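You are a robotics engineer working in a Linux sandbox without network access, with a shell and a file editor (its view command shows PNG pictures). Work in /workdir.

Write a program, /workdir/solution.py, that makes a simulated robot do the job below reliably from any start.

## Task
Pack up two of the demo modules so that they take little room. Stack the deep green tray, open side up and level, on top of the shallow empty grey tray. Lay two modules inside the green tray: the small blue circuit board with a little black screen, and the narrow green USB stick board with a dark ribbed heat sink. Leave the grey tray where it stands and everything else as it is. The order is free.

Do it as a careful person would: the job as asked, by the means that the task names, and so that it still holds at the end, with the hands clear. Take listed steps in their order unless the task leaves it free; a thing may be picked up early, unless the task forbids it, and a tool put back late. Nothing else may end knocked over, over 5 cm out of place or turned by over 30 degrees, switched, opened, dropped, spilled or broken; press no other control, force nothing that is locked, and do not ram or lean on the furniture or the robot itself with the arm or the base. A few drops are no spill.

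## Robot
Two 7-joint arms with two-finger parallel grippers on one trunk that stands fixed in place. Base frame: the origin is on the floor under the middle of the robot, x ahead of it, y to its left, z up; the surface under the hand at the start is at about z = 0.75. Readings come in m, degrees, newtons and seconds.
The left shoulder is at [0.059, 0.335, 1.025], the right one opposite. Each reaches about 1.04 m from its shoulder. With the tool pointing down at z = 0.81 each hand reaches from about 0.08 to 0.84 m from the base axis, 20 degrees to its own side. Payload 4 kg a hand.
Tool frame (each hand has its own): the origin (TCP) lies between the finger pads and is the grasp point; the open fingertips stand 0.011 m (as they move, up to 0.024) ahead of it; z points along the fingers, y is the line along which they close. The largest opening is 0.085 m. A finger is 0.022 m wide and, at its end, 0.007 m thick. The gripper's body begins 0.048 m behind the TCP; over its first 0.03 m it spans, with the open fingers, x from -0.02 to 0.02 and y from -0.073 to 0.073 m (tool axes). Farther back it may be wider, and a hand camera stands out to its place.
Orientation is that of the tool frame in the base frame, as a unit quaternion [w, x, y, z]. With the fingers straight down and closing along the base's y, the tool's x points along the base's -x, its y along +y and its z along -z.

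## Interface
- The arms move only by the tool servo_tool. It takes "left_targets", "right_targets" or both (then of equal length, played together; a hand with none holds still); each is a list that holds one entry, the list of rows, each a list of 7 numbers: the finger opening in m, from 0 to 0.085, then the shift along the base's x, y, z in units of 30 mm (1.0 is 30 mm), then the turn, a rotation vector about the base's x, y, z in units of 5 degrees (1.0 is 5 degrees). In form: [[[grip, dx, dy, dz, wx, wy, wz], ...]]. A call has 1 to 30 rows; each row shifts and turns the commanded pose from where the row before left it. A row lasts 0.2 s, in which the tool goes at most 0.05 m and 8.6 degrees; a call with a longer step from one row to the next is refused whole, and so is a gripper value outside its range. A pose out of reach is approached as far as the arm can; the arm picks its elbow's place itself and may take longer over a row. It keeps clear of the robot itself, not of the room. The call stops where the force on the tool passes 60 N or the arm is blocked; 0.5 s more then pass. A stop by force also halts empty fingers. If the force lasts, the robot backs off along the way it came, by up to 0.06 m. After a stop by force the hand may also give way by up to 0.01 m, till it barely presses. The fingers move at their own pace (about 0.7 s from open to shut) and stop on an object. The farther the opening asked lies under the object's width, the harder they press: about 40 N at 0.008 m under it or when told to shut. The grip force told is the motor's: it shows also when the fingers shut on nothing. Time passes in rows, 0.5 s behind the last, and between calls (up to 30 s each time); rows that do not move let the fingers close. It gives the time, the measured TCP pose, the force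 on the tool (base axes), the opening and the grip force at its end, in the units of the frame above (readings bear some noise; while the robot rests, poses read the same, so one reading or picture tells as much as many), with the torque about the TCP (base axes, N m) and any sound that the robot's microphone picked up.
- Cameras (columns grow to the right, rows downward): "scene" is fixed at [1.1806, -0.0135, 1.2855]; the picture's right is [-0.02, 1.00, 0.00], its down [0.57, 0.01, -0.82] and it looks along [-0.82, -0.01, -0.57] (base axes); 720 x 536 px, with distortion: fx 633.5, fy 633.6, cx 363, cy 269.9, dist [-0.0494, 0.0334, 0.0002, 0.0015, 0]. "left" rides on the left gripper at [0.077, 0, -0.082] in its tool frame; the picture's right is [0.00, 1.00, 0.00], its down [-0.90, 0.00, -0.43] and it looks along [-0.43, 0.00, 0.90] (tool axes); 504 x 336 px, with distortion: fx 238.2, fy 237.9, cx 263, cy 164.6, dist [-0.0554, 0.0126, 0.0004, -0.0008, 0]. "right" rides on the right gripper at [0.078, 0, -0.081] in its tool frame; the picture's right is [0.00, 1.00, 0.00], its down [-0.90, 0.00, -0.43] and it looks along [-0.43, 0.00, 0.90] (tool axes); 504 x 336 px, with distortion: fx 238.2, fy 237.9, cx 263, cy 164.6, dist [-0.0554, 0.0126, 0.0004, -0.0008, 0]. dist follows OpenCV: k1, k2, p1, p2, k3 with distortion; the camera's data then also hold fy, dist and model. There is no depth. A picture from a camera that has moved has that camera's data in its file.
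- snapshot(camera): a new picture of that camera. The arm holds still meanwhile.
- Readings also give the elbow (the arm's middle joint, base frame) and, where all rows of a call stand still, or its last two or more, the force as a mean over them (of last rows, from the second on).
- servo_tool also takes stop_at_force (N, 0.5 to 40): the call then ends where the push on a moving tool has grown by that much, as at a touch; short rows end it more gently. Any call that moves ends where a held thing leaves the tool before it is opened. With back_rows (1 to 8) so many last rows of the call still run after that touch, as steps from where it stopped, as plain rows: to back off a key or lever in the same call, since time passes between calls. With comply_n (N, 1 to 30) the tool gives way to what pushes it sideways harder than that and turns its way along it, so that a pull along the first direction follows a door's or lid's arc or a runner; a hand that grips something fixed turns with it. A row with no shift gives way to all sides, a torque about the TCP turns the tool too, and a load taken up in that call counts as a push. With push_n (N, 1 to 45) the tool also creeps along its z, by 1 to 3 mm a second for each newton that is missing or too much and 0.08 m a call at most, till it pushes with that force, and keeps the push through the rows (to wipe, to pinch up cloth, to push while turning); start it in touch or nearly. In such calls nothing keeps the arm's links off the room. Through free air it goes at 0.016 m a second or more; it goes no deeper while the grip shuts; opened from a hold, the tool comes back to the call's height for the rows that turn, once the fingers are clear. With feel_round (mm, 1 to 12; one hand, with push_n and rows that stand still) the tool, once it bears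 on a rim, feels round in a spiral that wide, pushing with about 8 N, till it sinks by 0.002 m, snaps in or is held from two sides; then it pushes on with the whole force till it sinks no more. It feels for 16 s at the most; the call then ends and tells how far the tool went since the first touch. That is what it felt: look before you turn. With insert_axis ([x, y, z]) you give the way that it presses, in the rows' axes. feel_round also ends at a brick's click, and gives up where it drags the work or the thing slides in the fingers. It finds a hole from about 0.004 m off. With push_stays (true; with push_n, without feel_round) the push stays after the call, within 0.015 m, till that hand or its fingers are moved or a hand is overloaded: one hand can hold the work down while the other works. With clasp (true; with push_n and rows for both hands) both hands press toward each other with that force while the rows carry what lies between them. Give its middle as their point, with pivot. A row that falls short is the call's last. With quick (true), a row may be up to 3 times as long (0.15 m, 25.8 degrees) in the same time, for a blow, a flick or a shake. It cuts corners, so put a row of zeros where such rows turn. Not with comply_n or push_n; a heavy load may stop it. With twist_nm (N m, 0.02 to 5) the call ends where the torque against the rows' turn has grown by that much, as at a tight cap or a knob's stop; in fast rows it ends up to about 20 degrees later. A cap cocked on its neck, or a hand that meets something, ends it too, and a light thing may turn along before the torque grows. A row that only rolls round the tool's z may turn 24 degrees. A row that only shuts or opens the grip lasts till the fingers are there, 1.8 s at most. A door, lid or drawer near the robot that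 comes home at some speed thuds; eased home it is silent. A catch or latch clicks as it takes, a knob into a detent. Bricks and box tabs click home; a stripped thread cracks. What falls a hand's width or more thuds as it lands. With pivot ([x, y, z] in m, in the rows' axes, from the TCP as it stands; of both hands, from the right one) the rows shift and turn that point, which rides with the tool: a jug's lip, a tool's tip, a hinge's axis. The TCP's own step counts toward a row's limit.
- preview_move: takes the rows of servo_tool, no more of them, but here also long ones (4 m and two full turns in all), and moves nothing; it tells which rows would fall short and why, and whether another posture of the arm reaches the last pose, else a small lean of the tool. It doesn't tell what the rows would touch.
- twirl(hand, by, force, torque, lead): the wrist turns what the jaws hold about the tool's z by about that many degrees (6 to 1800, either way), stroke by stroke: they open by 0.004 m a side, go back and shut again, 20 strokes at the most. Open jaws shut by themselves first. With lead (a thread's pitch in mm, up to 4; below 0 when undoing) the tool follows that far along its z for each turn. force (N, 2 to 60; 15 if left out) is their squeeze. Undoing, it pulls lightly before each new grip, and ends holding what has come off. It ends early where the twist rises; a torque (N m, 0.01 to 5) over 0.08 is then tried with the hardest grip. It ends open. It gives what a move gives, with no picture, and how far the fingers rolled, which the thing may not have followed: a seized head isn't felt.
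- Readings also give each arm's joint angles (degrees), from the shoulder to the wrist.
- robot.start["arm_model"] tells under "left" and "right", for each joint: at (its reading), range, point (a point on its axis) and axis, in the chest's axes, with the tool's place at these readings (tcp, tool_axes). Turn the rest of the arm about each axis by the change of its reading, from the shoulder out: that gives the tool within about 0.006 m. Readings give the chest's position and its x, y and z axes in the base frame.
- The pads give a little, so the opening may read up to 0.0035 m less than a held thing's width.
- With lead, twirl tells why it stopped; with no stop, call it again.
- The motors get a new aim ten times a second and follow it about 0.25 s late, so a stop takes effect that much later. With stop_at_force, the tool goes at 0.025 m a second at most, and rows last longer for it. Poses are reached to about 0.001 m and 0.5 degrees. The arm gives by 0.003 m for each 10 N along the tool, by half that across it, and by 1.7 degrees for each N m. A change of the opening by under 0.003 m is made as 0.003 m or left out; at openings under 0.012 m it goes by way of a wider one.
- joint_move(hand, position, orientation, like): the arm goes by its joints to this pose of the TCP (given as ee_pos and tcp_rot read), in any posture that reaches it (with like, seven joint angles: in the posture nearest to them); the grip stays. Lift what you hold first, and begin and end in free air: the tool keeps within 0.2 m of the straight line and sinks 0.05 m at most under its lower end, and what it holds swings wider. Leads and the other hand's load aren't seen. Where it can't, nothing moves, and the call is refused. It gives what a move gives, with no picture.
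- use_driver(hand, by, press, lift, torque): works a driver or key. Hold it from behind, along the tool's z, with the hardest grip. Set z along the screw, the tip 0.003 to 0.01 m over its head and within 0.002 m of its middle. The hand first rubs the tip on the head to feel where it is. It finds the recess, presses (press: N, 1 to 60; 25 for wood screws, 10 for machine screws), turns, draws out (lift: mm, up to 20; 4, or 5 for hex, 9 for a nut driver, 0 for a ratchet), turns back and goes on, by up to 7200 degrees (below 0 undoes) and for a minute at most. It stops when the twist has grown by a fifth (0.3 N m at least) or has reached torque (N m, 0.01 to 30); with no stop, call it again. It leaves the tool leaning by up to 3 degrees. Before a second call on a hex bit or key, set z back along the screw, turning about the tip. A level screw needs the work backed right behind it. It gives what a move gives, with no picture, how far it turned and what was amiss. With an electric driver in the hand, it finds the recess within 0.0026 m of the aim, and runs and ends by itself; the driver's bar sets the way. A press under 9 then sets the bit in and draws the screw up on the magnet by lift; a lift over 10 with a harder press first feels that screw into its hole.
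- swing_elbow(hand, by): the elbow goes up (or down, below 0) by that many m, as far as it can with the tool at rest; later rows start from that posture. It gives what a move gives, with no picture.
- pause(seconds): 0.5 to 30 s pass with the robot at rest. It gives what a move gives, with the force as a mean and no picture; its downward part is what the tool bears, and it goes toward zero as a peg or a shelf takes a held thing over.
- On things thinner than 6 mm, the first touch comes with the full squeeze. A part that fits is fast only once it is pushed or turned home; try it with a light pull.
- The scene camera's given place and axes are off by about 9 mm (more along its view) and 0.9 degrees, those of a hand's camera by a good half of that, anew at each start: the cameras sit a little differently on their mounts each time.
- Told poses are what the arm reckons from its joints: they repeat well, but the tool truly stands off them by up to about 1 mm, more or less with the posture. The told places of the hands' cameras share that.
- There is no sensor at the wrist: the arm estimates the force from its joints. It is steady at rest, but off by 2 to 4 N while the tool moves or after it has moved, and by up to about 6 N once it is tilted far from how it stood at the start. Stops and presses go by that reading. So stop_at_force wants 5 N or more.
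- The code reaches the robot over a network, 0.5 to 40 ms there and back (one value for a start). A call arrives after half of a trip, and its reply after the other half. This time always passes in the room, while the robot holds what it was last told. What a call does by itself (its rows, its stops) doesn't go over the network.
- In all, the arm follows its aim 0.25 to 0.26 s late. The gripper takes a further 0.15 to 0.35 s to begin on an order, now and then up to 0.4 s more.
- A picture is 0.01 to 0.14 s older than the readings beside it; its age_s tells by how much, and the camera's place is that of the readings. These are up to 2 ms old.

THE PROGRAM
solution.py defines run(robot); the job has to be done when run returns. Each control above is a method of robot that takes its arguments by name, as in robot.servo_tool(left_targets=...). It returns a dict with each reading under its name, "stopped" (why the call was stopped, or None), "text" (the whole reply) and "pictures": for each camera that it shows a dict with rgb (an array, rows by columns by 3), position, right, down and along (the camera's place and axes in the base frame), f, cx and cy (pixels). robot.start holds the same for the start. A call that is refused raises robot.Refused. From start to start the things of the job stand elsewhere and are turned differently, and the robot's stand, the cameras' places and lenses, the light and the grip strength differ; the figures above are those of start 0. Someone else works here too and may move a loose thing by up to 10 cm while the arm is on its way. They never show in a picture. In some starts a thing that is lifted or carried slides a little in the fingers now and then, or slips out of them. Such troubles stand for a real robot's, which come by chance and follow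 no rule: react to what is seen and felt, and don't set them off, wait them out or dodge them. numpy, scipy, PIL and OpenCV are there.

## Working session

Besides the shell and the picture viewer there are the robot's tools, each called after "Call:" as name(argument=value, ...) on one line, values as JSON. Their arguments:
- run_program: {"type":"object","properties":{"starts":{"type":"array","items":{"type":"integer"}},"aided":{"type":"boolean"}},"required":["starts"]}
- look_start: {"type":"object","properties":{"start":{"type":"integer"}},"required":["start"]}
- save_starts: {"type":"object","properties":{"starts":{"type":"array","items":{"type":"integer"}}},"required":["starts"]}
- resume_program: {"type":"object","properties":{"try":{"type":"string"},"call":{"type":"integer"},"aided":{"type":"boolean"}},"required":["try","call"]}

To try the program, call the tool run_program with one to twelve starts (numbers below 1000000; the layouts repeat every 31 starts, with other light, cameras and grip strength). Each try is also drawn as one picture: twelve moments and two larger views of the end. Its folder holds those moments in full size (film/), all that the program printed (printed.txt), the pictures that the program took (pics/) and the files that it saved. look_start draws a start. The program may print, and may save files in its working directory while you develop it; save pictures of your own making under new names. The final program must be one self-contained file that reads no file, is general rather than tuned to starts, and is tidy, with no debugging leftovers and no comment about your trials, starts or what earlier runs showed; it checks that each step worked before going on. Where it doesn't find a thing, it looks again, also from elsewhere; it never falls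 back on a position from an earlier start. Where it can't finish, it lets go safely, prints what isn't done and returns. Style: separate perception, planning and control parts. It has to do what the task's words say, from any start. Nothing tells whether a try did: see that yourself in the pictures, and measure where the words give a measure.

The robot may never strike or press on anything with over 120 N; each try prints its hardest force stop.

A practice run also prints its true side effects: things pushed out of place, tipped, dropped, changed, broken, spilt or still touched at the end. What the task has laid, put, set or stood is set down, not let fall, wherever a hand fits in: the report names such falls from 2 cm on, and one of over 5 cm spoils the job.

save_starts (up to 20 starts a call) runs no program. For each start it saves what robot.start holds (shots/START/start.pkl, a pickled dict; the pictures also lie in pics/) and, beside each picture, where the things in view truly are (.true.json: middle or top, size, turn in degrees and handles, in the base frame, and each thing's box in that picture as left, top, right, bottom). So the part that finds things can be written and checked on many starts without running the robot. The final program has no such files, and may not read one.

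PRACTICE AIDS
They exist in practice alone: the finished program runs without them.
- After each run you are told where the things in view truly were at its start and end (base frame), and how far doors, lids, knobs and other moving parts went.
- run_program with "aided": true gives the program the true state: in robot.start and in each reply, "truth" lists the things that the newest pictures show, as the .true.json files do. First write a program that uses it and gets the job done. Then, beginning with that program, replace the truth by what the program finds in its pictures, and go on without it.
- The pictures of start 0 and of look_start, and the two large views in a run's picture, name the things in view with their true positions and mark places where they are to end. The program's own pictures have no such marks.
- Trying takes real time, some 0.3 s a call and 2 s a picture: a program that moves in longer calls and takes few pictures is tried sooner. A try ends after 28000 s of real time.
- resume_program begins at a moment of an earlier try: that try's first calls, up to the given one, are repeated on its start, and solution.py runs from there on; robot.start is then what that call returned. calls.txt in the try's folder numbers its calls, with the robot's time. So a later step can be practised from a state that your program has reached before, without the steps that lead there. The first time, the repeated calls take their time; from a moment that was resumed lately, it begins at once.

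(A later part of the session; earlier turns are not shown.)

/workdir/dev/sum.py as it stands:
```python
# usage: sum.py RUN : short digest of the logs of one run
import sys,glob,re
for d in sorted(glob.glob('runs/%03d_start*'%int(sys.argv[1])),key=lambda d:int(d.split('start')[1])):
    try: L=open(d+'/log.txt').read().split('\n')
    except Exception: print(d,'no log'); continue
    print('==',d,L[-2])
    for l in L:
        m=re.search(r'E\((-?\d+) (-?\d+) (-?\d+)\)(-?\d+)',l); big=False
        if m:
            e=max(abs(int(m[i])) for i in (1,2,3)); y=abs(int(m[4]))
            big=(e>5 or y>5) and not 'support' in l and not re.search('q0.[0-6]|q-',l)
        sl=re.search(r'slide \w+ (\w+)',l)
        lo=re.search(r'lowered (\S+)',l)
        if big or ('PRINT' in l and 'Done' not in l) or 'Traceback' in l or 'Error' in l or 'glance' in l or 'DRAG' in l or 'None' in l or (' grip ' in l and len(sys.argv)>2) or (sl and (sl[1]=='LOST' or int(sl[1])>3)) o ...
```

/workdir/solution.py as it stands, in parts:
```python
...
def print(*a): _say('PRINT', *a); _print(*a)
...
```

Call:
run_program(starts=[305,306,308,309,310,311,312,313,314,316,317,318], aided=true)

```text
start 305: the program ran to its end; ended at 207 s after 179 calls; force stops 0; side effects: none; picture: runs/038_start305/film.png
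truly, at the start (base frame, m): green dice tray middle [0.746, -0.072, 0.764], turned 3.0 degrees; grey plate tray middle [0.586, -0.362, 0.756], turned 94.0 degrees; blue signer board middle [0.88, 0.003, 0.759], turned -14.0 degrees; green dice tray top [0.746, -0.072, 0.752], turned 93.0 degrees; green stick miner middle [0.719, 0.158, 0.758], turned 0.0 degrees
truly, at the end (base frame, m): green dice tray middle [0.587, -0.363, 0.776], turned 5.0 degrees; grey plate tray middle [0.586, -0.362, 0.756], turned 94.0 degrees; blue signer board middle [0.604, -0.336, 0.772], turned 5.0 degrees; green dice tray top [0.587, -0.363, 0.764], turned 95.0 degrees; green stick miner middle [0.579, -0.393, 0.772], turned -85.0 degrees
truly, parts that move: cased miner fan turns from 0 (shut) to 360 (open) degrees: 0 at the start, 0 to 0 on the way, 0 at the end; touchscreen wallet side button slides from 0 (shut) to 0 (open) mm: -0 at the start, -0 to -0 on the way, -0 at the end; wallet on key slides from 0 (shut) to 1 (open) mm: -0 at the start, -0 to -0 on the way, -0 at the end; wallet ok key slides from 0 (shut) to 1 (open) mm: -0 at the start, -0 to -0 on the way, -0 at the end; wallet f key slides from 0 (shut) to 1 (open) mm: -0 at the start, -0 to -0 on the way, -0 at the end; signer b key slides from 0 (shut) to 0 (open) mm: -0 at the start, -0 to -0 on the way, -0 at the end; signer c key slides from 0 (shut) to 0 (open) mm: -0 at the start, -0 to -0 on the way, -0 at the end; signer a key slides from 0 (shut) to 0 (open) mm: -0 at the start, -0 to -0 on the way, -0 at the end
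Done: both modules lie in the green tray, which stands on the grey tray.

start 306: the program ran to its end; ended at 362 s after 275 calls; force stops 0; side effects: none; picture: runs/038_start306/film.png
truly, at the start (base frame, m): green dice tray middle [0.715, -0.133, 0.764], turned -60.0 degrees; grey plate tray middle [0.693, -0.425, 0.756], turned 106.0 degrees; blue signer board middle [0.922, 0.135, 0.759], turned 2.0 degrees; green dice tray top [0.715, -0.133, 0.752], turned 30.0 degrees; green stick miner middle [0.719, 0.158, 0.758], turned 0.0 degrees
truly, at the end (base frame, m): green dice tray middle [0.697, -0.426, 0.776], turned -73.0 degrees; blue signer board middle [0.718, -0.401, 0.772], turned -73.0 degrees; green dice tray top [0.697, -0.426, 0.764], turned 17.0 degrees; green stick miner middle [0.668, -0.426, 0.772], turned 17.0 degrees; signer select button middle [0.725, -0.422, 0.782], slid to -0.0 (shut 0.0, open 0.0)
truly, parts that move: wallet down key slides from 0 (shut) to 1 (open) mm: -0 at the start, -0 to -0 on the way, -0 at the end; wallet ok key slides from 0 (shut) to 1 (open) mm: -0 at the start, -0 to -0 on the way, -0 at the end; wallet on key slides from 0 (shut) to 1 (open) mm: -0 at the start, -0 to -0 on the way, -0 at the end; wallet f key slides from 0 (shut) to 1 (open) mm: -0 at the start, -0 to -0 on the way, -0 at the end; wallet delete key slides from 0 (shut) to 1 (open) mm: -0 at the start, -0 to -0 on the way, -0 at the end; touchscreen wallet side button slides from 0 (shut) to 0 (open) mm: -0 at the start, -0 to -0 on the way, -0 at the end; cased miner fan turns from 0 (shut) to 360 (open) degrees: 0 at the start, 0 to 0 on the way, 0 at the end; bare miner board fan turns from 0 (shut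) to 360 (open) degrees: 0 at the start, 0 to 0 on the way, 0 at the end
Setback: the blue board slipped out of the fingers.
Setback: the blue board slipped out of the fingers.
Done: both modules lie in the green tray, which stands on the grey tray.

start 308: the program ran to its end; ended at 243 s after 210 calls; force stops 0; side effects: none; picture: runs/038_start308/film.png
truly, at the start (base frame, m): green dice tray middle [0.552, 0.03, 0.764], turned 80.0 degrees; grey plate tray middle [0.644, -0.163, 0.756], turned -14.0 degrees; blue signer board middle [0.846, 0.083, 0.759], turned -8.0 degrees; green dice tray top [0.552, 0.03, 0.752], turned 170.0 degrees; green stick miner middle [0.669, 0.158, 0.758], turned 0.0 degrees; laminated guide board middle [0.857, 0.28, 0.752], turned 180.0 degrees; black touchscreen wallet middle [0.866, -0.187, 0.756], turned -169.0 degrees; round power plug middle [0.859, -0.285, 0.755], turned 90.0 degrees; orange opening pick middle [0.877, -0.154, 0.751], turned 176.0 degrees
truly, at the end (base frame, m): green dice tray middle [0.643, -0.161, 0.776], turned 77.0 degrees; grey plate tray middle [0.644, -0.163, 0.756], turned -14.0 degrees; blue signer board middle [0.668, -0.141, 0.772], turned -14.0 degrees; green dice tray top [0.643, -0.161, 0.764], turned 167.0 degrees; green stick miner middle [0.618, -0.179, 0.772], turned -107.0 degrees
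truly, parts that move: centre punch tip slides from 0 (shut) to 12 (open) mm: -0 at the start, -0 to -0 on the way, -0 at the end; cased miner fan turns from 0 (shut) to 360 (open) degrees: 0 at the start, 0 to 0 on the way, 0 at the end; touchscreen wallet side button slides from 0 (shut) to 0 (open) mm: -0 at the start, -0 to -0 on the way, -0 at the end; signer select button slides from 0 (shut) to 0 (open) mm: -0 at the start, -0 to -0 on the way, -0 at the end; cased miner reset button slides from 0 (shut) to 1 (open) mm: -0 at the start, -0 to -0 on the way, -0 at the end; cased miner page button slides from 0 (shut) to 1 (open) mm: -0 at the start, -0 to -0 on the way, -0 at the end; signer b key slides from 0 (shut) to 0 (open) mm: -0 at the start, -0 to -0 on the way, -0 at the end; signer a key slides from 0 (shut) to 0 (open) mm: -0 at the start, -0 to -0 on the way, -0 at the end
Setback: the USB stick board is not where it was.
Done: both modules lie in the green tray, which stands on the grey tray.

start 309: the program ran to its end; ended at 213 s after 195 calls; force stops 0; side effects: none; picture: runs/038_start309/film.png
truly, at the start (base frame, m): green dice tray middle [0.578, 0.316, 0.764], turned 84.0 degrees; grey plate tray middle [0.827, 0.14, 0.756], turned -172.0 degrees; blue signer board middle [0.721, 0.663, 0.759], turned -123.0 degrees; green dice tray top [0.578, 0.316, 0.752], turned 174.0 degrees; green stick miner middle [0.397, 0.621, 0.758], turned 45.0 degrees; laminated guide board middle [0.443, 0.84, 0.752], turned -135.0 degrees; grey signer memory card middle [0.737, 0.687, 0.755], turned 147.0 degrees; cased miner middle [0.709, 0.763, 0.772], turned -120.0 degrees; cased miner fan middle [0.719, 0.782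, 0.784], turned to 0.0 degrees (shut 0.0, open 360.0); orange opening pick middle [0.764, 0.547, 0.751], turned -139.0 degrees; clear usb dongle middle [0.767, 0.588, 0.755], turned 114.0 degrees; oblong blank backup plate middle [0.764, 0.626, 0.753], turned -172.0 degrees; black touchscreen wallet middle [0.78, 0.516, 0.756], turned -124.0 degrees; grey node computer middle [0.526, 0.94, 0.772], turned -137.0 degrees
truly, at the end (base frame, m): green dice tray middle [0.83, 0.139, 0.776], turned 7.0 degrees; blue signer board middle [0.809, 0.117, 0.772], turned 95.0 degrees; green dice tray top [0.83, 0.139, 0.764], turned 97.0 degrees; green stick miner middle [0.856, 0.163, 0.772], turned -176.0 degrees
truly, parts that move: cased miner fan turns from 0 (shut) to 360 (open) degrees: 0 at the start, 0 to 0 on the way, 0 at the end; wallet on key slides from 0 (shut) to 1 (open) mm: -0 at the start, -0 to -0 on the way, -0 at the end; wallet ok key slides from 0 (shut) to 1 (open) mm: -0 at the start, -0 to -0 on the way, -0 at the end; wallet f key slides from 0 (shut) to 1 (open) mm: -0 at the start, -0 to -0 on the way, -0 at the end; touchscreen wallet side button slides from 0 (shut) to 0 (open) mm: -0 at the start, -0 to -0 on the way, -0 at the end; bare miner board fan turns from 0 (shut) to 360 (open) degrees: 0 at the start, 0 to 0 on the way, 0 at the end; signer select button slides from 0 (shut) to 0 (open) mm: -0 at the start, -0 to -0 on the way, -0 at the end; cased miner reset button slides from 0 (shut) to 1 (open) mm: -0 at the start, -0 to -0 on the way, -0 at the end
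Done: both modules lie in the green tray, which stands on the grey tray.

start 310: the program ran to its end; ended at 257 s after 209 calls; force stops 0; side effects: none; picture: runs/038_start310/film.png
truly, at the start (base frame, m): green dice tray middle [0.593, 0.003, 0.764], turned -175.0 degrees; grey plate tray middle [0.524, -0.145, 0.756], turned -90.0 degrees; blue signer board middle [0.765, -0.095, 0.759], turned -98.0 degrees; green dice tray top [0.593, 0.003, 0.752], turned -85.0 degrees; green stick miner middle [0.619, 0.158, 0.758], turned 0.0 degrees; round power plug middle [0.809, -0.285, 0.755], turned 90.0 degrees; black touchscreen wallet middle [0.816, -0.187, 0.756], turned -169.0 degrees; laminated guide board middle [0.807, 0.28, 0.752], turned 180.0 degrees; orange opening pick middle [0.827, -0.154, 0.751], turned 176.0 degrees; chip card reader middle [0.8, -0.566, 0.771], turned 180.0 degrees; clear usb dongle middle [0.858, -0.127, 0.755], turned 68.0 degrees; round power lead middle [0.922, -0.331, 0.753]; handwritten note card middle [0.895, -0.179, 0.751], turned -176.0 degrees
truly, at the end (base frame, m): green dice tray middle [0.521, -0.143, 0.776], turned 179.0 degrees; grey plate tray middle [0.524, -0.145, 0.756], turned -90.0 degrees; blue signer board middle [0.549, -0.169, 0.772], turned -93.0 degrees; green dice tray top [0.521, -0.143, 0.764], turned -91.0 degrees; green stick miner middle [0.494, -0.131, 0.772], turned -2.0 degrees; signer select button middle [0.549, -0.192, 0.782], slid to -0.0 (shut 0.0, open 0.0); signer c key middle [0.544, -0.145, 0.78], slid to -0.0 (shut 0.0, open 0.0); signer b key middle [0.551, -0.145, 0.78], slid to -0.0 (shut 0.0, open 0.0); signer a key middle [0.557, -0.146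, 0.78], slid to -0.0 (shut 0.0, open 0.0)
truly, parts that move: centre punch tip slides from 0 (shut) to 12 (open) mm: -0 at the start, -0 to -0 on the way, -0 at the end; cased miner fan turns from 0 (shut) to 360 (open) degrees: 0 at the start, 0 to 0 on the way, 0 at the end; wallet ok key slides from 0 (shut) to 1 (open) mm: -0 at the start, -0 to -0 on the way, -0 at the end; wallet down key slides from 0 (shut) to 1 (open) mm: -0 at the start, -0 to -0 on the way, -0 at the end; touchscreen wallet side button slides from 0 (shut) to 0 (open) mm: -0 at the start, -0 to -0 on the way, -0 at the end; wallet on key slides from 0 (shut) to 1 (open) mm: -0 at the start, -0 to -0 on the way, -0 at the end; cased miner reset button slides from 0 (shut) to 1 (open) mm: -0 at the start, -0 to -0 on the way, -0 at the end; signer select button slides from 0 (shut) to 0 (open) mm: -0 at the start, -0 to -0 on the way, -0 at the end
Setback: the green tray slipped out of the fingers.
Done: both modules lie in the green tray, which stands on the grey tray.

start 311: the program ran to its end; ended at 342 s after 308 calls; force stops 0; side effects: none; picture: runs/038_start311/film.png
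truly, at the start (base frame, m): green dice tray middle [0.642, -0.027, 0.764], turned 55.0 degrees; grey plate tray middle [0.602, -0.355, 0.756], turned -21.0 degrees; blue signer board middle [0.866, -0.063, 0.759], turned 16.0 degrees; green dice tray top [0.642, -0.027, 0.752], turned 145.0 degrees; green stick miner middle [0.669, 0.158, 0.758], turned 0.0 degrees; laminated guide board middle [0.857, 0.28, 0.752], turned 180.0 degrees
truly, at the end (base frame, m): green dice tray middle [0.601, -0.353, 0.776], turned 68.0 degrees; grey plate tray middle [0.602, -0.355, 0.756], turned -21.0 degrees; blue signer board middle [0.63, -0.344, 0.772], turned 69.0 degrees; green dice tray top [0.601, -0.353, 0.764], turned 158.0 degrees; green stick miner middle [0.567, -0.349, 0.772], turned -23.0 degrees; grey signer memory card middle [0.62, -0.371, 0.768], turned -21.0 degrees; spray bottle trigger middle [0.56, -0.788, 0.975], turned to -0.0 degrees (shut 0.0, open 20.0)
truly, parts that move: spray bottle trigger turns from 0 (shut) to 20 (open) degrees: -0 at the start, -0 to -0 on the way, -0 at the end; wallet down key slides from 0 (shut) to 1 (open) mm: -0 at the start, -0 to -0 on the way, -0 at the end; wallet ok key slides from 0 (shut) to 1 (open) mm: -0 at the start, -0 to -0 on the way, -0 at the end; wallet on key slides from 0 (shut) to 1 (open) mm: -0 at the start, -0 to -0 on the way, -0 at the end; cased miner fan turns from 0 (shut) to 360 (open) degrees: 0 at the start, 0 to 0 on the way, 0 at the end; touchscreen wallet side button slides from 0 (shut) to 0 (open) mm: -0 at the start, -0 to -0 on the way, -0 at the end; wallet f key slides from 0 (shut) to 1 (open) mm: -0 at the start, -0 to -0 on the way, -0 at the end; signer select button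 slides from 0 (shut) to 0 (open) mm: -0 at the start, -0 to -0 on the way, -0 at the end
Setback: the blue board slipped out of the fingers.
Setback: the blue board slipped out of the fingers.
Setback: the green tray slipped out of the fingers.
Done: both modules lie in the green tray, which stands on the grey tray.

start 312: the program ran to its end; ended at 239 s after 191 calls; force stops 0; side effects: none; picture: runs/038_start312/film.png
truly, at the start (base frame, m): green dice tray middle [0.571, -0.083, 0.764], turned 27.0 degrees; grey plate tray middle [0.58, -0.326, 0.756], turned 165.0 degrees; blue signer board middle [0.838, 0.097, 0.759], turned -76.0 degrees; green dice tray top [0.571, -0.083, 0.752], turned 117.0 degrees; green stick miner middle [0.669, 0.258, 0.758], turned 0.0 degrees; round power plug middle [0.86, -0.185, 0.755], turned 90.0 degrees; spray bottle trigger middle [0.56, -0.688, 0.975], turned to -0.0 degrees (shut 0.0, open 20.0); white charging plug middle [0.861, -0.385, 0.754], turned 90.0 degrees
truly, at the end (base frame, m): green dice tray middle [0.58, -0.326, 0.776], turned 75.0 degrees; blue signer board middle [0.567, -0.301, 0.772], turned -16.0 degrees; green dice tray top [0.58, -0.326, 0.764], turned 165.0 degrees; green stick miner middle [0.585, -0.35, 0.772], turned 74.0 degrees; spray bottle trigger middle [0.56, -0.688, 0.975], turned to -0.0 degrees (shut 0.0, open 20.0); signer select button middle [0.589, -0.307, 0.782], slid to -0.0 (shut 0.0, open 0.0); spray bottle middle [0.56, -0.725, 0.885], turned -90.0 degrees
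truly, parts that move: spray bottle trigger turns from 0 (shut) to 20 (open) degrees: -0 at the start, -0 to -0 on the way, -0 at the end; cased miner fan turns from 0 (shut) to 360 (open) degrees: 0 at the start, 0 to 0 on the way, 0 at the end; wallet f key slides from 0 (shut) to 1 (open) mm: -0 at the start, -0 to -0 on the way, -0 at the end; wallet delete key slides from 0 (shut) to 1 (open) mm: -0 at the start, -0 to -0 on the way, -0 at the end; wallet on key slides from 0 (shut) to 1 (open) mm: -0 at the start, -0 to -0 on the way, -0 at the end; wallet ok key slides from 0 (shut) to 1 (open) mm: -0 at the start, -0 to -0 on the way, -0 at the end; touchscreen wallet side button slides from 0 (shut) to 0 (open) mm: -0 at the start, -0 to -0 on the way, -0 at the end; signer select button slides from 0 (shut) to 0 (open) mm: -0 at the start, -0 to -0 on the way, -0 at the end
Done: both modules lie in the green tray, which stands on the grey tray.

start 313: the program ran to its end; ended at 207 s after 176 calls; force stops 0; side effects: none; picture: runs/038_start313/film.png
truly, at the start (base frame, m): green dice tray middle [0.612, 0.006, 0.764], turned 79.0 degrees; grey plate tray middle [0.497, -0.218, 0.756], turned -120.0 degrees; blue signer board middle [0.76, 0.024, 0.759], turned 84.0 degrees; green dice tray top [0.612, 0.006, 0.752], turned 169.0 degrees; green stick miner middle [0.619, 0.208, 0.758], turned 0.0 degrees; round power plug middle [0.809, -0.235, 0.755], turned 90.0 degrees; black touchscreen wallet middle [0.816, -0.137, 0.756], turned -169.0 degrees; laminated guide board middle [0.807, 0.33, 0.752], turned 180.0 degrees
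truly, at the end (base frame, m): green dice tray middle [0.5, -0.217, 0.776], turned 60.0 degrees; grey plate tray middle [0.497, -0.218, 0.756], turned -120.0 degrees; blue signer board middle [0.527, -0.208, 0.772], turned 61.0 degrees; green dice tray top [0.5, -0.217, 0.764], turned 150.0 degrees; green stick miner middle [0.47, -0.217, 0.772], turned -30.0 degrees; spray bottle trigger middle [0.51, -0.738, 0.975], turned to -0.0 degrees (shut 0.0, open 20.0); grey signer memory card middle [0.513, -0.233, 0.768], turned -29.0 degrees; spray bottle middle [0.51, -0.775, 0.885], turned -90.0 degrees
truly, parts that move: spray bottle trigger turns from 0 (shut) to 20 (open) degrees: -0 at the start, -0 to -0 on the way, -0 at the end; centre punch tip slides from 0 (shut) to 12 (open) mm: -0 at the start, -0 to -0 on the way, -0 at the end; cased miner fan turns from 0 (shut) to 360 (open) degrees: 0 at the start, 0 to 0 on the way, 0 at the end; signer select button slides from 0 (shut) to 0 (open) mm: -0 at the start, -0 to -0 on the way, -0 at the end; wallet on key slides from 0 (shut) to 1 (open) mm: -0 at the start, -0 to -0 on the way, -0 at the end; touchscreen wallet side button slides from 0 (shut) to 0 (open) mm: -0 at the start, -0 to -0 on the way, -0 at the end; wallet ok key slides from 0 (shut) to 1 (open) mm: -0 at the start, -0 to -0 on the way, -0 at the end; cased miner reset button slides from 0 (shut) to 1 (open) mm: -0 at the start, -0 to -0 on the way, -0 at the end
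Done: both modules lie in the green tray, which stands on the grey tray.

start 314: the program ran to its end; ended at 220 s after 193 calls; force stops 0; side effects: none; picture: runs/038_start314/film.png
truly, at the start (base frame, m): green dice tray middle [0.585, 0.0, 0.764], turned 5.0 degrees; grey plate tray middle [0.713, -0.29, 0.756], turned -48.0 degrees; blue signer board middle [0.822, 0.137, 0.759], turned -173.0 degrees; green dice tray top [0.585, 0.0, 0.752], turned 95.0 degrees; green stick miner middle [0.669, 0.158, 0.758], turned 0.0 degrees; round power plug middle [0.859, -0.285, 0.755], turned 90.0 degrees; black touchscreen wallet middle [0.866, -0.187, 0.756], turned -169.0 degrees; laminated guide board middle [0.857, 0.28, 0.752], turned 180.0 degrees; clear usb dongle middle [0.908, -0.127, 0.755], turned 68.0 degrees; chip card reader middle [0.85, -0.566, 0.771], turned 180.0 degrees
truly, at the end (base frame, m): green dice tray middle [0.715, -0.288, 0.776], turned -48.0 degrees; grey plate tray middle [0.713, -0.29, 0.756], turned -48.0 degrees; blue signer board middle [0.748, -0.285, 0.772], turned 131.0 degrees; green dice tray top [0.715, -0.288, 0.764], turned 42.0 degrees; green stick miner middle [0.699, -0.313, 0.772], turned 42.0 degrees
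truly, parts that move: wallet down key slides from 0 (shut) to 1 (open) mm: -0 at the start, -0 to -0 on the way, -0 at the end; wallet ok key slides from 0 (shut) to 1 (open) mm: -0 at the start, -0 to -0 on the way, -0 at the end; wallet on key slides from 0 (shut) to 1 (open) mm: -0 at the start, -0 to -0 on the way, -0 at the end; wallet up key slides from 0 (shut) to 1 (open) mm: -0 at the start, -0 to -0 on the way, -0 at the end; touchscreen wallet side button slides from 0 (shut) to 0 (open) mm: -0 at the start, -0 to -0 on the way, -0 at the end; cased miner fan turns from 0 (shut) to 360 (open) degrees: 0 at the start, 0 to 0 on the way, 0 at the end; centre punch tip slides from 0 (shut) to 12 (open) mm: -0 at the start, -0 to -0 on the way, -0 at the end; signer select button slides from 0 (shut) to 0 (open) mm: -0 at the start, -0 to -0 on the way, -0 at the end
Done: both modules lie in the green tray, which stands on the grey tray.

start 316: the program ran to its end; ended at 216 s after 192 calls; force stops 0; side effects: none; picture: runs/038_start316/film.png
truly, at the start (base frame, m): green dice tray middle [0.657, 0.086, 0.764], turned 128.0 degrees; grey plate tray middle [0.711, -0.216, 0.756], turned -119.0 degrees; blue signer board middle [0.864, 0.099, 0.759], turned 102.0 degrees; green dice tray top [0.657, 0.086, 0.752], turned -142.0 degrees; green stick miner middle [0.719, 0.258, 0.758], turned 0.0 degrees
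truly, at the end (base frame, m): green dice tray middle [0.714, -0.214, 0.776], turned 150.0 degrees; grey plate tray middle [0.711, -0.216, 0.756], turned -119.0 degrees; blue signer board middle [0.72, -0.241, 0.772], turned 149.0 degrees; green dice tray top [0.714, -0.214, 0.764], turned -120.0 degrees; green stick miner middle [0.716, -0.185, 0.772], turned -123.0 degrees; spray bottle trigger middle [0.61, -0.688, 0.975], turned to -0.0 degrees (shut 0.0, open 20.0); spray bottle middle [0.61, -0.725, 0.885], turned -90.0 degrees
truly, parts that move: spray bottle trigger turns from 0 (shut) to 20 (open) degrees: -0 at the start, -0 to -0 on the way, -0 at the end; cased miner fan turns from 0 (shut) to 360 (open) degrees: 0 at the start, 0 to 0 on the way, 0 at the end; wallet on key slides from 0 (shut) to 1 (open) mm: -0 at the start, -0 to -0 on the way, -0 at the end; touchscreen wallet side button slides from 0 (shut) to 0 (open) mm: -0 at the start, -0 to -0 on the way, -0 at the end; signer select button slides from 0 (shut) to 0 (open) mm: -0 at the start, -0 to -0 on the way, -0 at the end; cased miner reset button slides from 0 (shut) to 1 (open) mm: -0 at the start, -0 to -0 on the way, -0 at the end; cased miner page button slides from 0 (shut) to 1 (open) mm: -0 at the start, -0 to -0 on the way, -0 at the end; signer b key slides from 0 (shut) to 0 (open) mm: -0 at the start, -0 to -0 on the way, -0 at the end
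Done: both modules lie in the green tray, which stands on the grey tray.

start 317: the program ran to its end; ended at 211 s after 182 calls; force stops 0; side effects: none; picture: runs/038_start317/film.png
truly, at the start (base frame, m): green dice tray middle [0.603, 0.024, 0.764], turned 97.0 degrees; grey plate tray middle [0.637, -0.145, 0.756], turned 155.0 degrees; blue signer board middle [0.779, 0.117, 0.759], turned 177.0 degrees; green dice tray top [0.603, 0.024, 0.752], turned -173.0 degrees; green stick miner middle [0.619, 0.208, 0.758], turned 0.0 degrees; laminated guide board middle [0.807, 0.33, 0.752], turned 180.0 degrees; round power plug middle [0.809, -0.235, 0.755], turned 90.0 degrees; black touchscreen wallet middle [0.816, -0.137, 0.756], turned -169.0 degrees; orange opening pick middle [0.827, -0.104, 0.751], turned 176.0 degrees; centre punch tip middle [0.773, 0.595, 0.758], slid to -0.0 (shut 0.0, open 0.012)
truly, at the end (base frame, m): green dice tray middle [0.641, -0.145, 0.776], turned 95.0 degrees; blue signer board middle [0.662, -0.168, 0.772], turned -175.0 degrees; green dice tray top [0.641, -0.145, 0.764], turned -175.0 degrees; green stick miner middle [0.625, -0.12, 0.772], turned 96.0 degrees; signer select button middle [0.639, -0.17, 0.782], slid to -0.0 (shut 0.0, open 0.0); spray bottle middle [0.51, -0.775, 0.885], turned -90.0 degrees; signer a key middle [0.686, -0.173, 0.78], slid to -0.0 (shut 0.0, open 0.0)
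truly, parts that move: centre punch tip slides from 0 (shut) to 12 (open) mm: -0 at the start, -0 to -0 on the way, -0 at the end; cased miner fan turns from 0 (shut) to 360 (open) degrees: 0 at the start, 0 to 0 on the way, 0 at the end; signer select button slides from 0 (shut) to 0 (open) mm: -0 at the start, -0 to -0 on the way, -0 at the end; touchscreen wallet side button slides from 0 (shut) to 0 (open) mm: -0 at the start, -0 to -0 on the way, -0 at the end; bare miner board fan turns from 0 (shut) to 360 (open) degrees: 0 at the start, 0 to 0 on the way, 0 at the end; signer b key slides from 0 (shut) to 0 (open) mm: -0 at the start, -0 to -0 on the way, -0 at the end; signer c key slides from 0 (shut) to 0 (open) mm: -0 at the start, -0 to -0 on the way, -0 at the end; signer a key slides from 0 (shut) to 0 (open) mm: -0 at the start, -0 to -0 on the way, -0 at the end
Done: both modules lie in the green tray, which stands on the grey tray.

start 318: the program ran to its end; ended at 237 s after 188 calls; force stops 0; side effects: none; picture: runs/038_start318/film.png
truly, at the start (base frame, m): green dice tray middle [0.557, 0.036, 0.764], turned 4.0 degrees; grey plate tray middle [0.553, -0.264, 0.756], turned 6.0 degrees; blue signer board middle [0.855, 0.216, 0.759], turned -108.0 degrees; green dice tray top [0.557, 0.036, 0.752], turned 94.0 degrees; green stick miner middle [0.669, 0.258, 0.758], turned 0.0 degrees
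truly, at the end (base frame, m): green dice tray middle [0.554, -0.263, 0.776], turned 7.0 degrees; grey plate tray middle [0.553, -0.264, 0.756], turned 6.0 degrees; blue signer board middle [0.573, -0.258, 0.772], turned -84.0 degrees; green dice tray top [0.554, -0.263, 0.764], turned 97.0 degrees; green stick miner middle [0.519, -0.266, 0.772], turned 6.0 degrees; spray bottle trigger middle [0.56, -0.688, 0.975], turned to -0.0 degrees (shut 0.0, open 20.0); spray bottle middle [0.56, -0.725, 0.885], turned -90.0 degrees
truly, parts that move: spray bottle trigger turns from 0 (shut) to 20 (open) degrees: -0 at the start, -0 to -0 on the way, -0 at the end; centre punch tip slides from 0 (shut) to 12 (open) mm: -0 at the start, -0 to -0 on the way, -0 at the end; signer select button slides from 0 (shut) to 0 (open) mm: -0 at the start, -0 to -0 on the way, -0 at the end; cased miner fan turns from 0 (shut) to 360 (open) degrees: 0 at the start, 0 to 0 on the way, 0 at the end; touchscreen wallet side button slides from 0 (shut) to 0 (open) mm: -0 at the start, -0 to -0 on the way, -0 at the end; cased miner reset button slides from 0 (shut) to 1 (open) mm: -0 at the start, -0 to -0 on the way, -0 at the end; cased miner page button slides from 0 (shut) to 1 (open) mm: -0 at the start, -0 to -0 on the way, -0 at the end; signer b key slides from 0 (shut) to 0 (open) mm: -0 at the start, -0 to -0 on the way, -0 at the end
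Done: both modules lie in the green tray, which stands on the grey tray.
```

```bash
cd /workdir && cat dev/build.sh && dev/build.sh final && wc -l solution.py && awk 'length>120' solution.py | wc -l && grep -n -i -E "truth|open\(|pickle|imwrite|np\.save|np\.load|start [0-9]|debug|TODO" solution.py; python3 -c "import ast,sys; ast.parse(open('solution.py').read()); print('ok')"
```

```text
#!/bin/bash
cd /workdir
if [ "$1" = final ]; then cat src/[a-g]*.py > solution.py; else cat src/[a-g]*.py dev/tail.py $2 > solution.py; fi
python3 -m py_compile solution.py && rm -rf __pycache__ && wc -l solution.py
1733 solution.py
1733 solution.py
0
ok
```

```bash
cd /workdir && python3 dev/sum.py 38 2>&1 | tail -80
```

```text
== runs/038_start305 179 207.1 END pics 75
== runs/038_start306 275 362.3 END pics 111
  4  17.0  calibrate 2 False (0 0 0) 
 54  78.0 PRINT Setback: the blue board slipped out of the fingers.
 97 139.9 PRINT Setback: the blue board slipped out of the fingers.
245 330.7    slide green 7 (715 -184 789) y29 l1 E(2 0 -1)1 T1
== runs/038_start308 210 242.9 END pics 90
 89 114.9 PRINT Setback: the USB stick board is not where it was.
== runs/038_start309 195 213.0 END pics 84
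== runs/038_start310 209 257.4 END pics 84
153 193.3    slide green 5 (567 -51 792) y5 l1 E(-1 1 -0)2 T1
163 203.0 PRINT Setback: the green tray slipped out of the fingers.
166 211.8    measure 1 green q0.91 s0.71 (532 -126 764) y2 l0 E(0 2 -12)-0 T0
== runs/038_start311 308 342.1 END pics 126
 45  60.9 PRINT Setback: the blue board slipped out of the fingers.
 86 105.2 PRINT Setback: the blue board slipped out of the fingers.
237 272.6 PRINT Setback: the green tray slipped out of the fingers.
282 314.8    slide green 10 (607 -306 787) y68 l1 E(0 -4 -0)2 T1
286 318.2    slide green 13 (600 -355 783) y70 l1 E(-0 -4 -4)2 T4
== runs/038_start312 191 238.7 END pics 80
== runs/038_start313 176 207.4 END pics 73
== runs/038_start314 193 219.6 END pics 82
100 123.0    slide stick 6 (650 117 794) y111 l3 E(0 -3 1)-0 T87
169 194.4    slide green 6 (715 -288 791) y-48 l1 E(-0 1 -1)-0 T2
171 195.8    slide green 6 (715 -287 794) y-48 l3 E(0 2 -1)-0 T3
== runs/038_start316 192 216.5 END pics 82
== runs/038_start317 182 211.0 END pics 76
105 118.3    slide stick 6 (589 50 790) y-173 l1 E(1 1 0)0 T91
== runs/038_start318 188 237.0 END pics 80
 16  25.5    measure 6 stick q0.78 s0.73 (663 250 758) y89 l0 E(-6 -8 0)-1 T90
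 56  75.3   lowered 9.8 F[0.1, -0.4, 1.8] 
 72  87.2    measure 6 stick q0.77 s0.73 (662 250 758) y90 l0 E(-7 -8 0)-0 T90
 72  87.2    measure 6 stick q0.77 s0.73 (662 250 758) y90 l0 E(-7 -8 0)-0 T90
 84 101.0  grip left (669 240 777) h270 t0 w26 o44 sq0 gap20 [23s]
114 155.0   lowered 9.9 F[0.3, 0.8, 1.1] 
```

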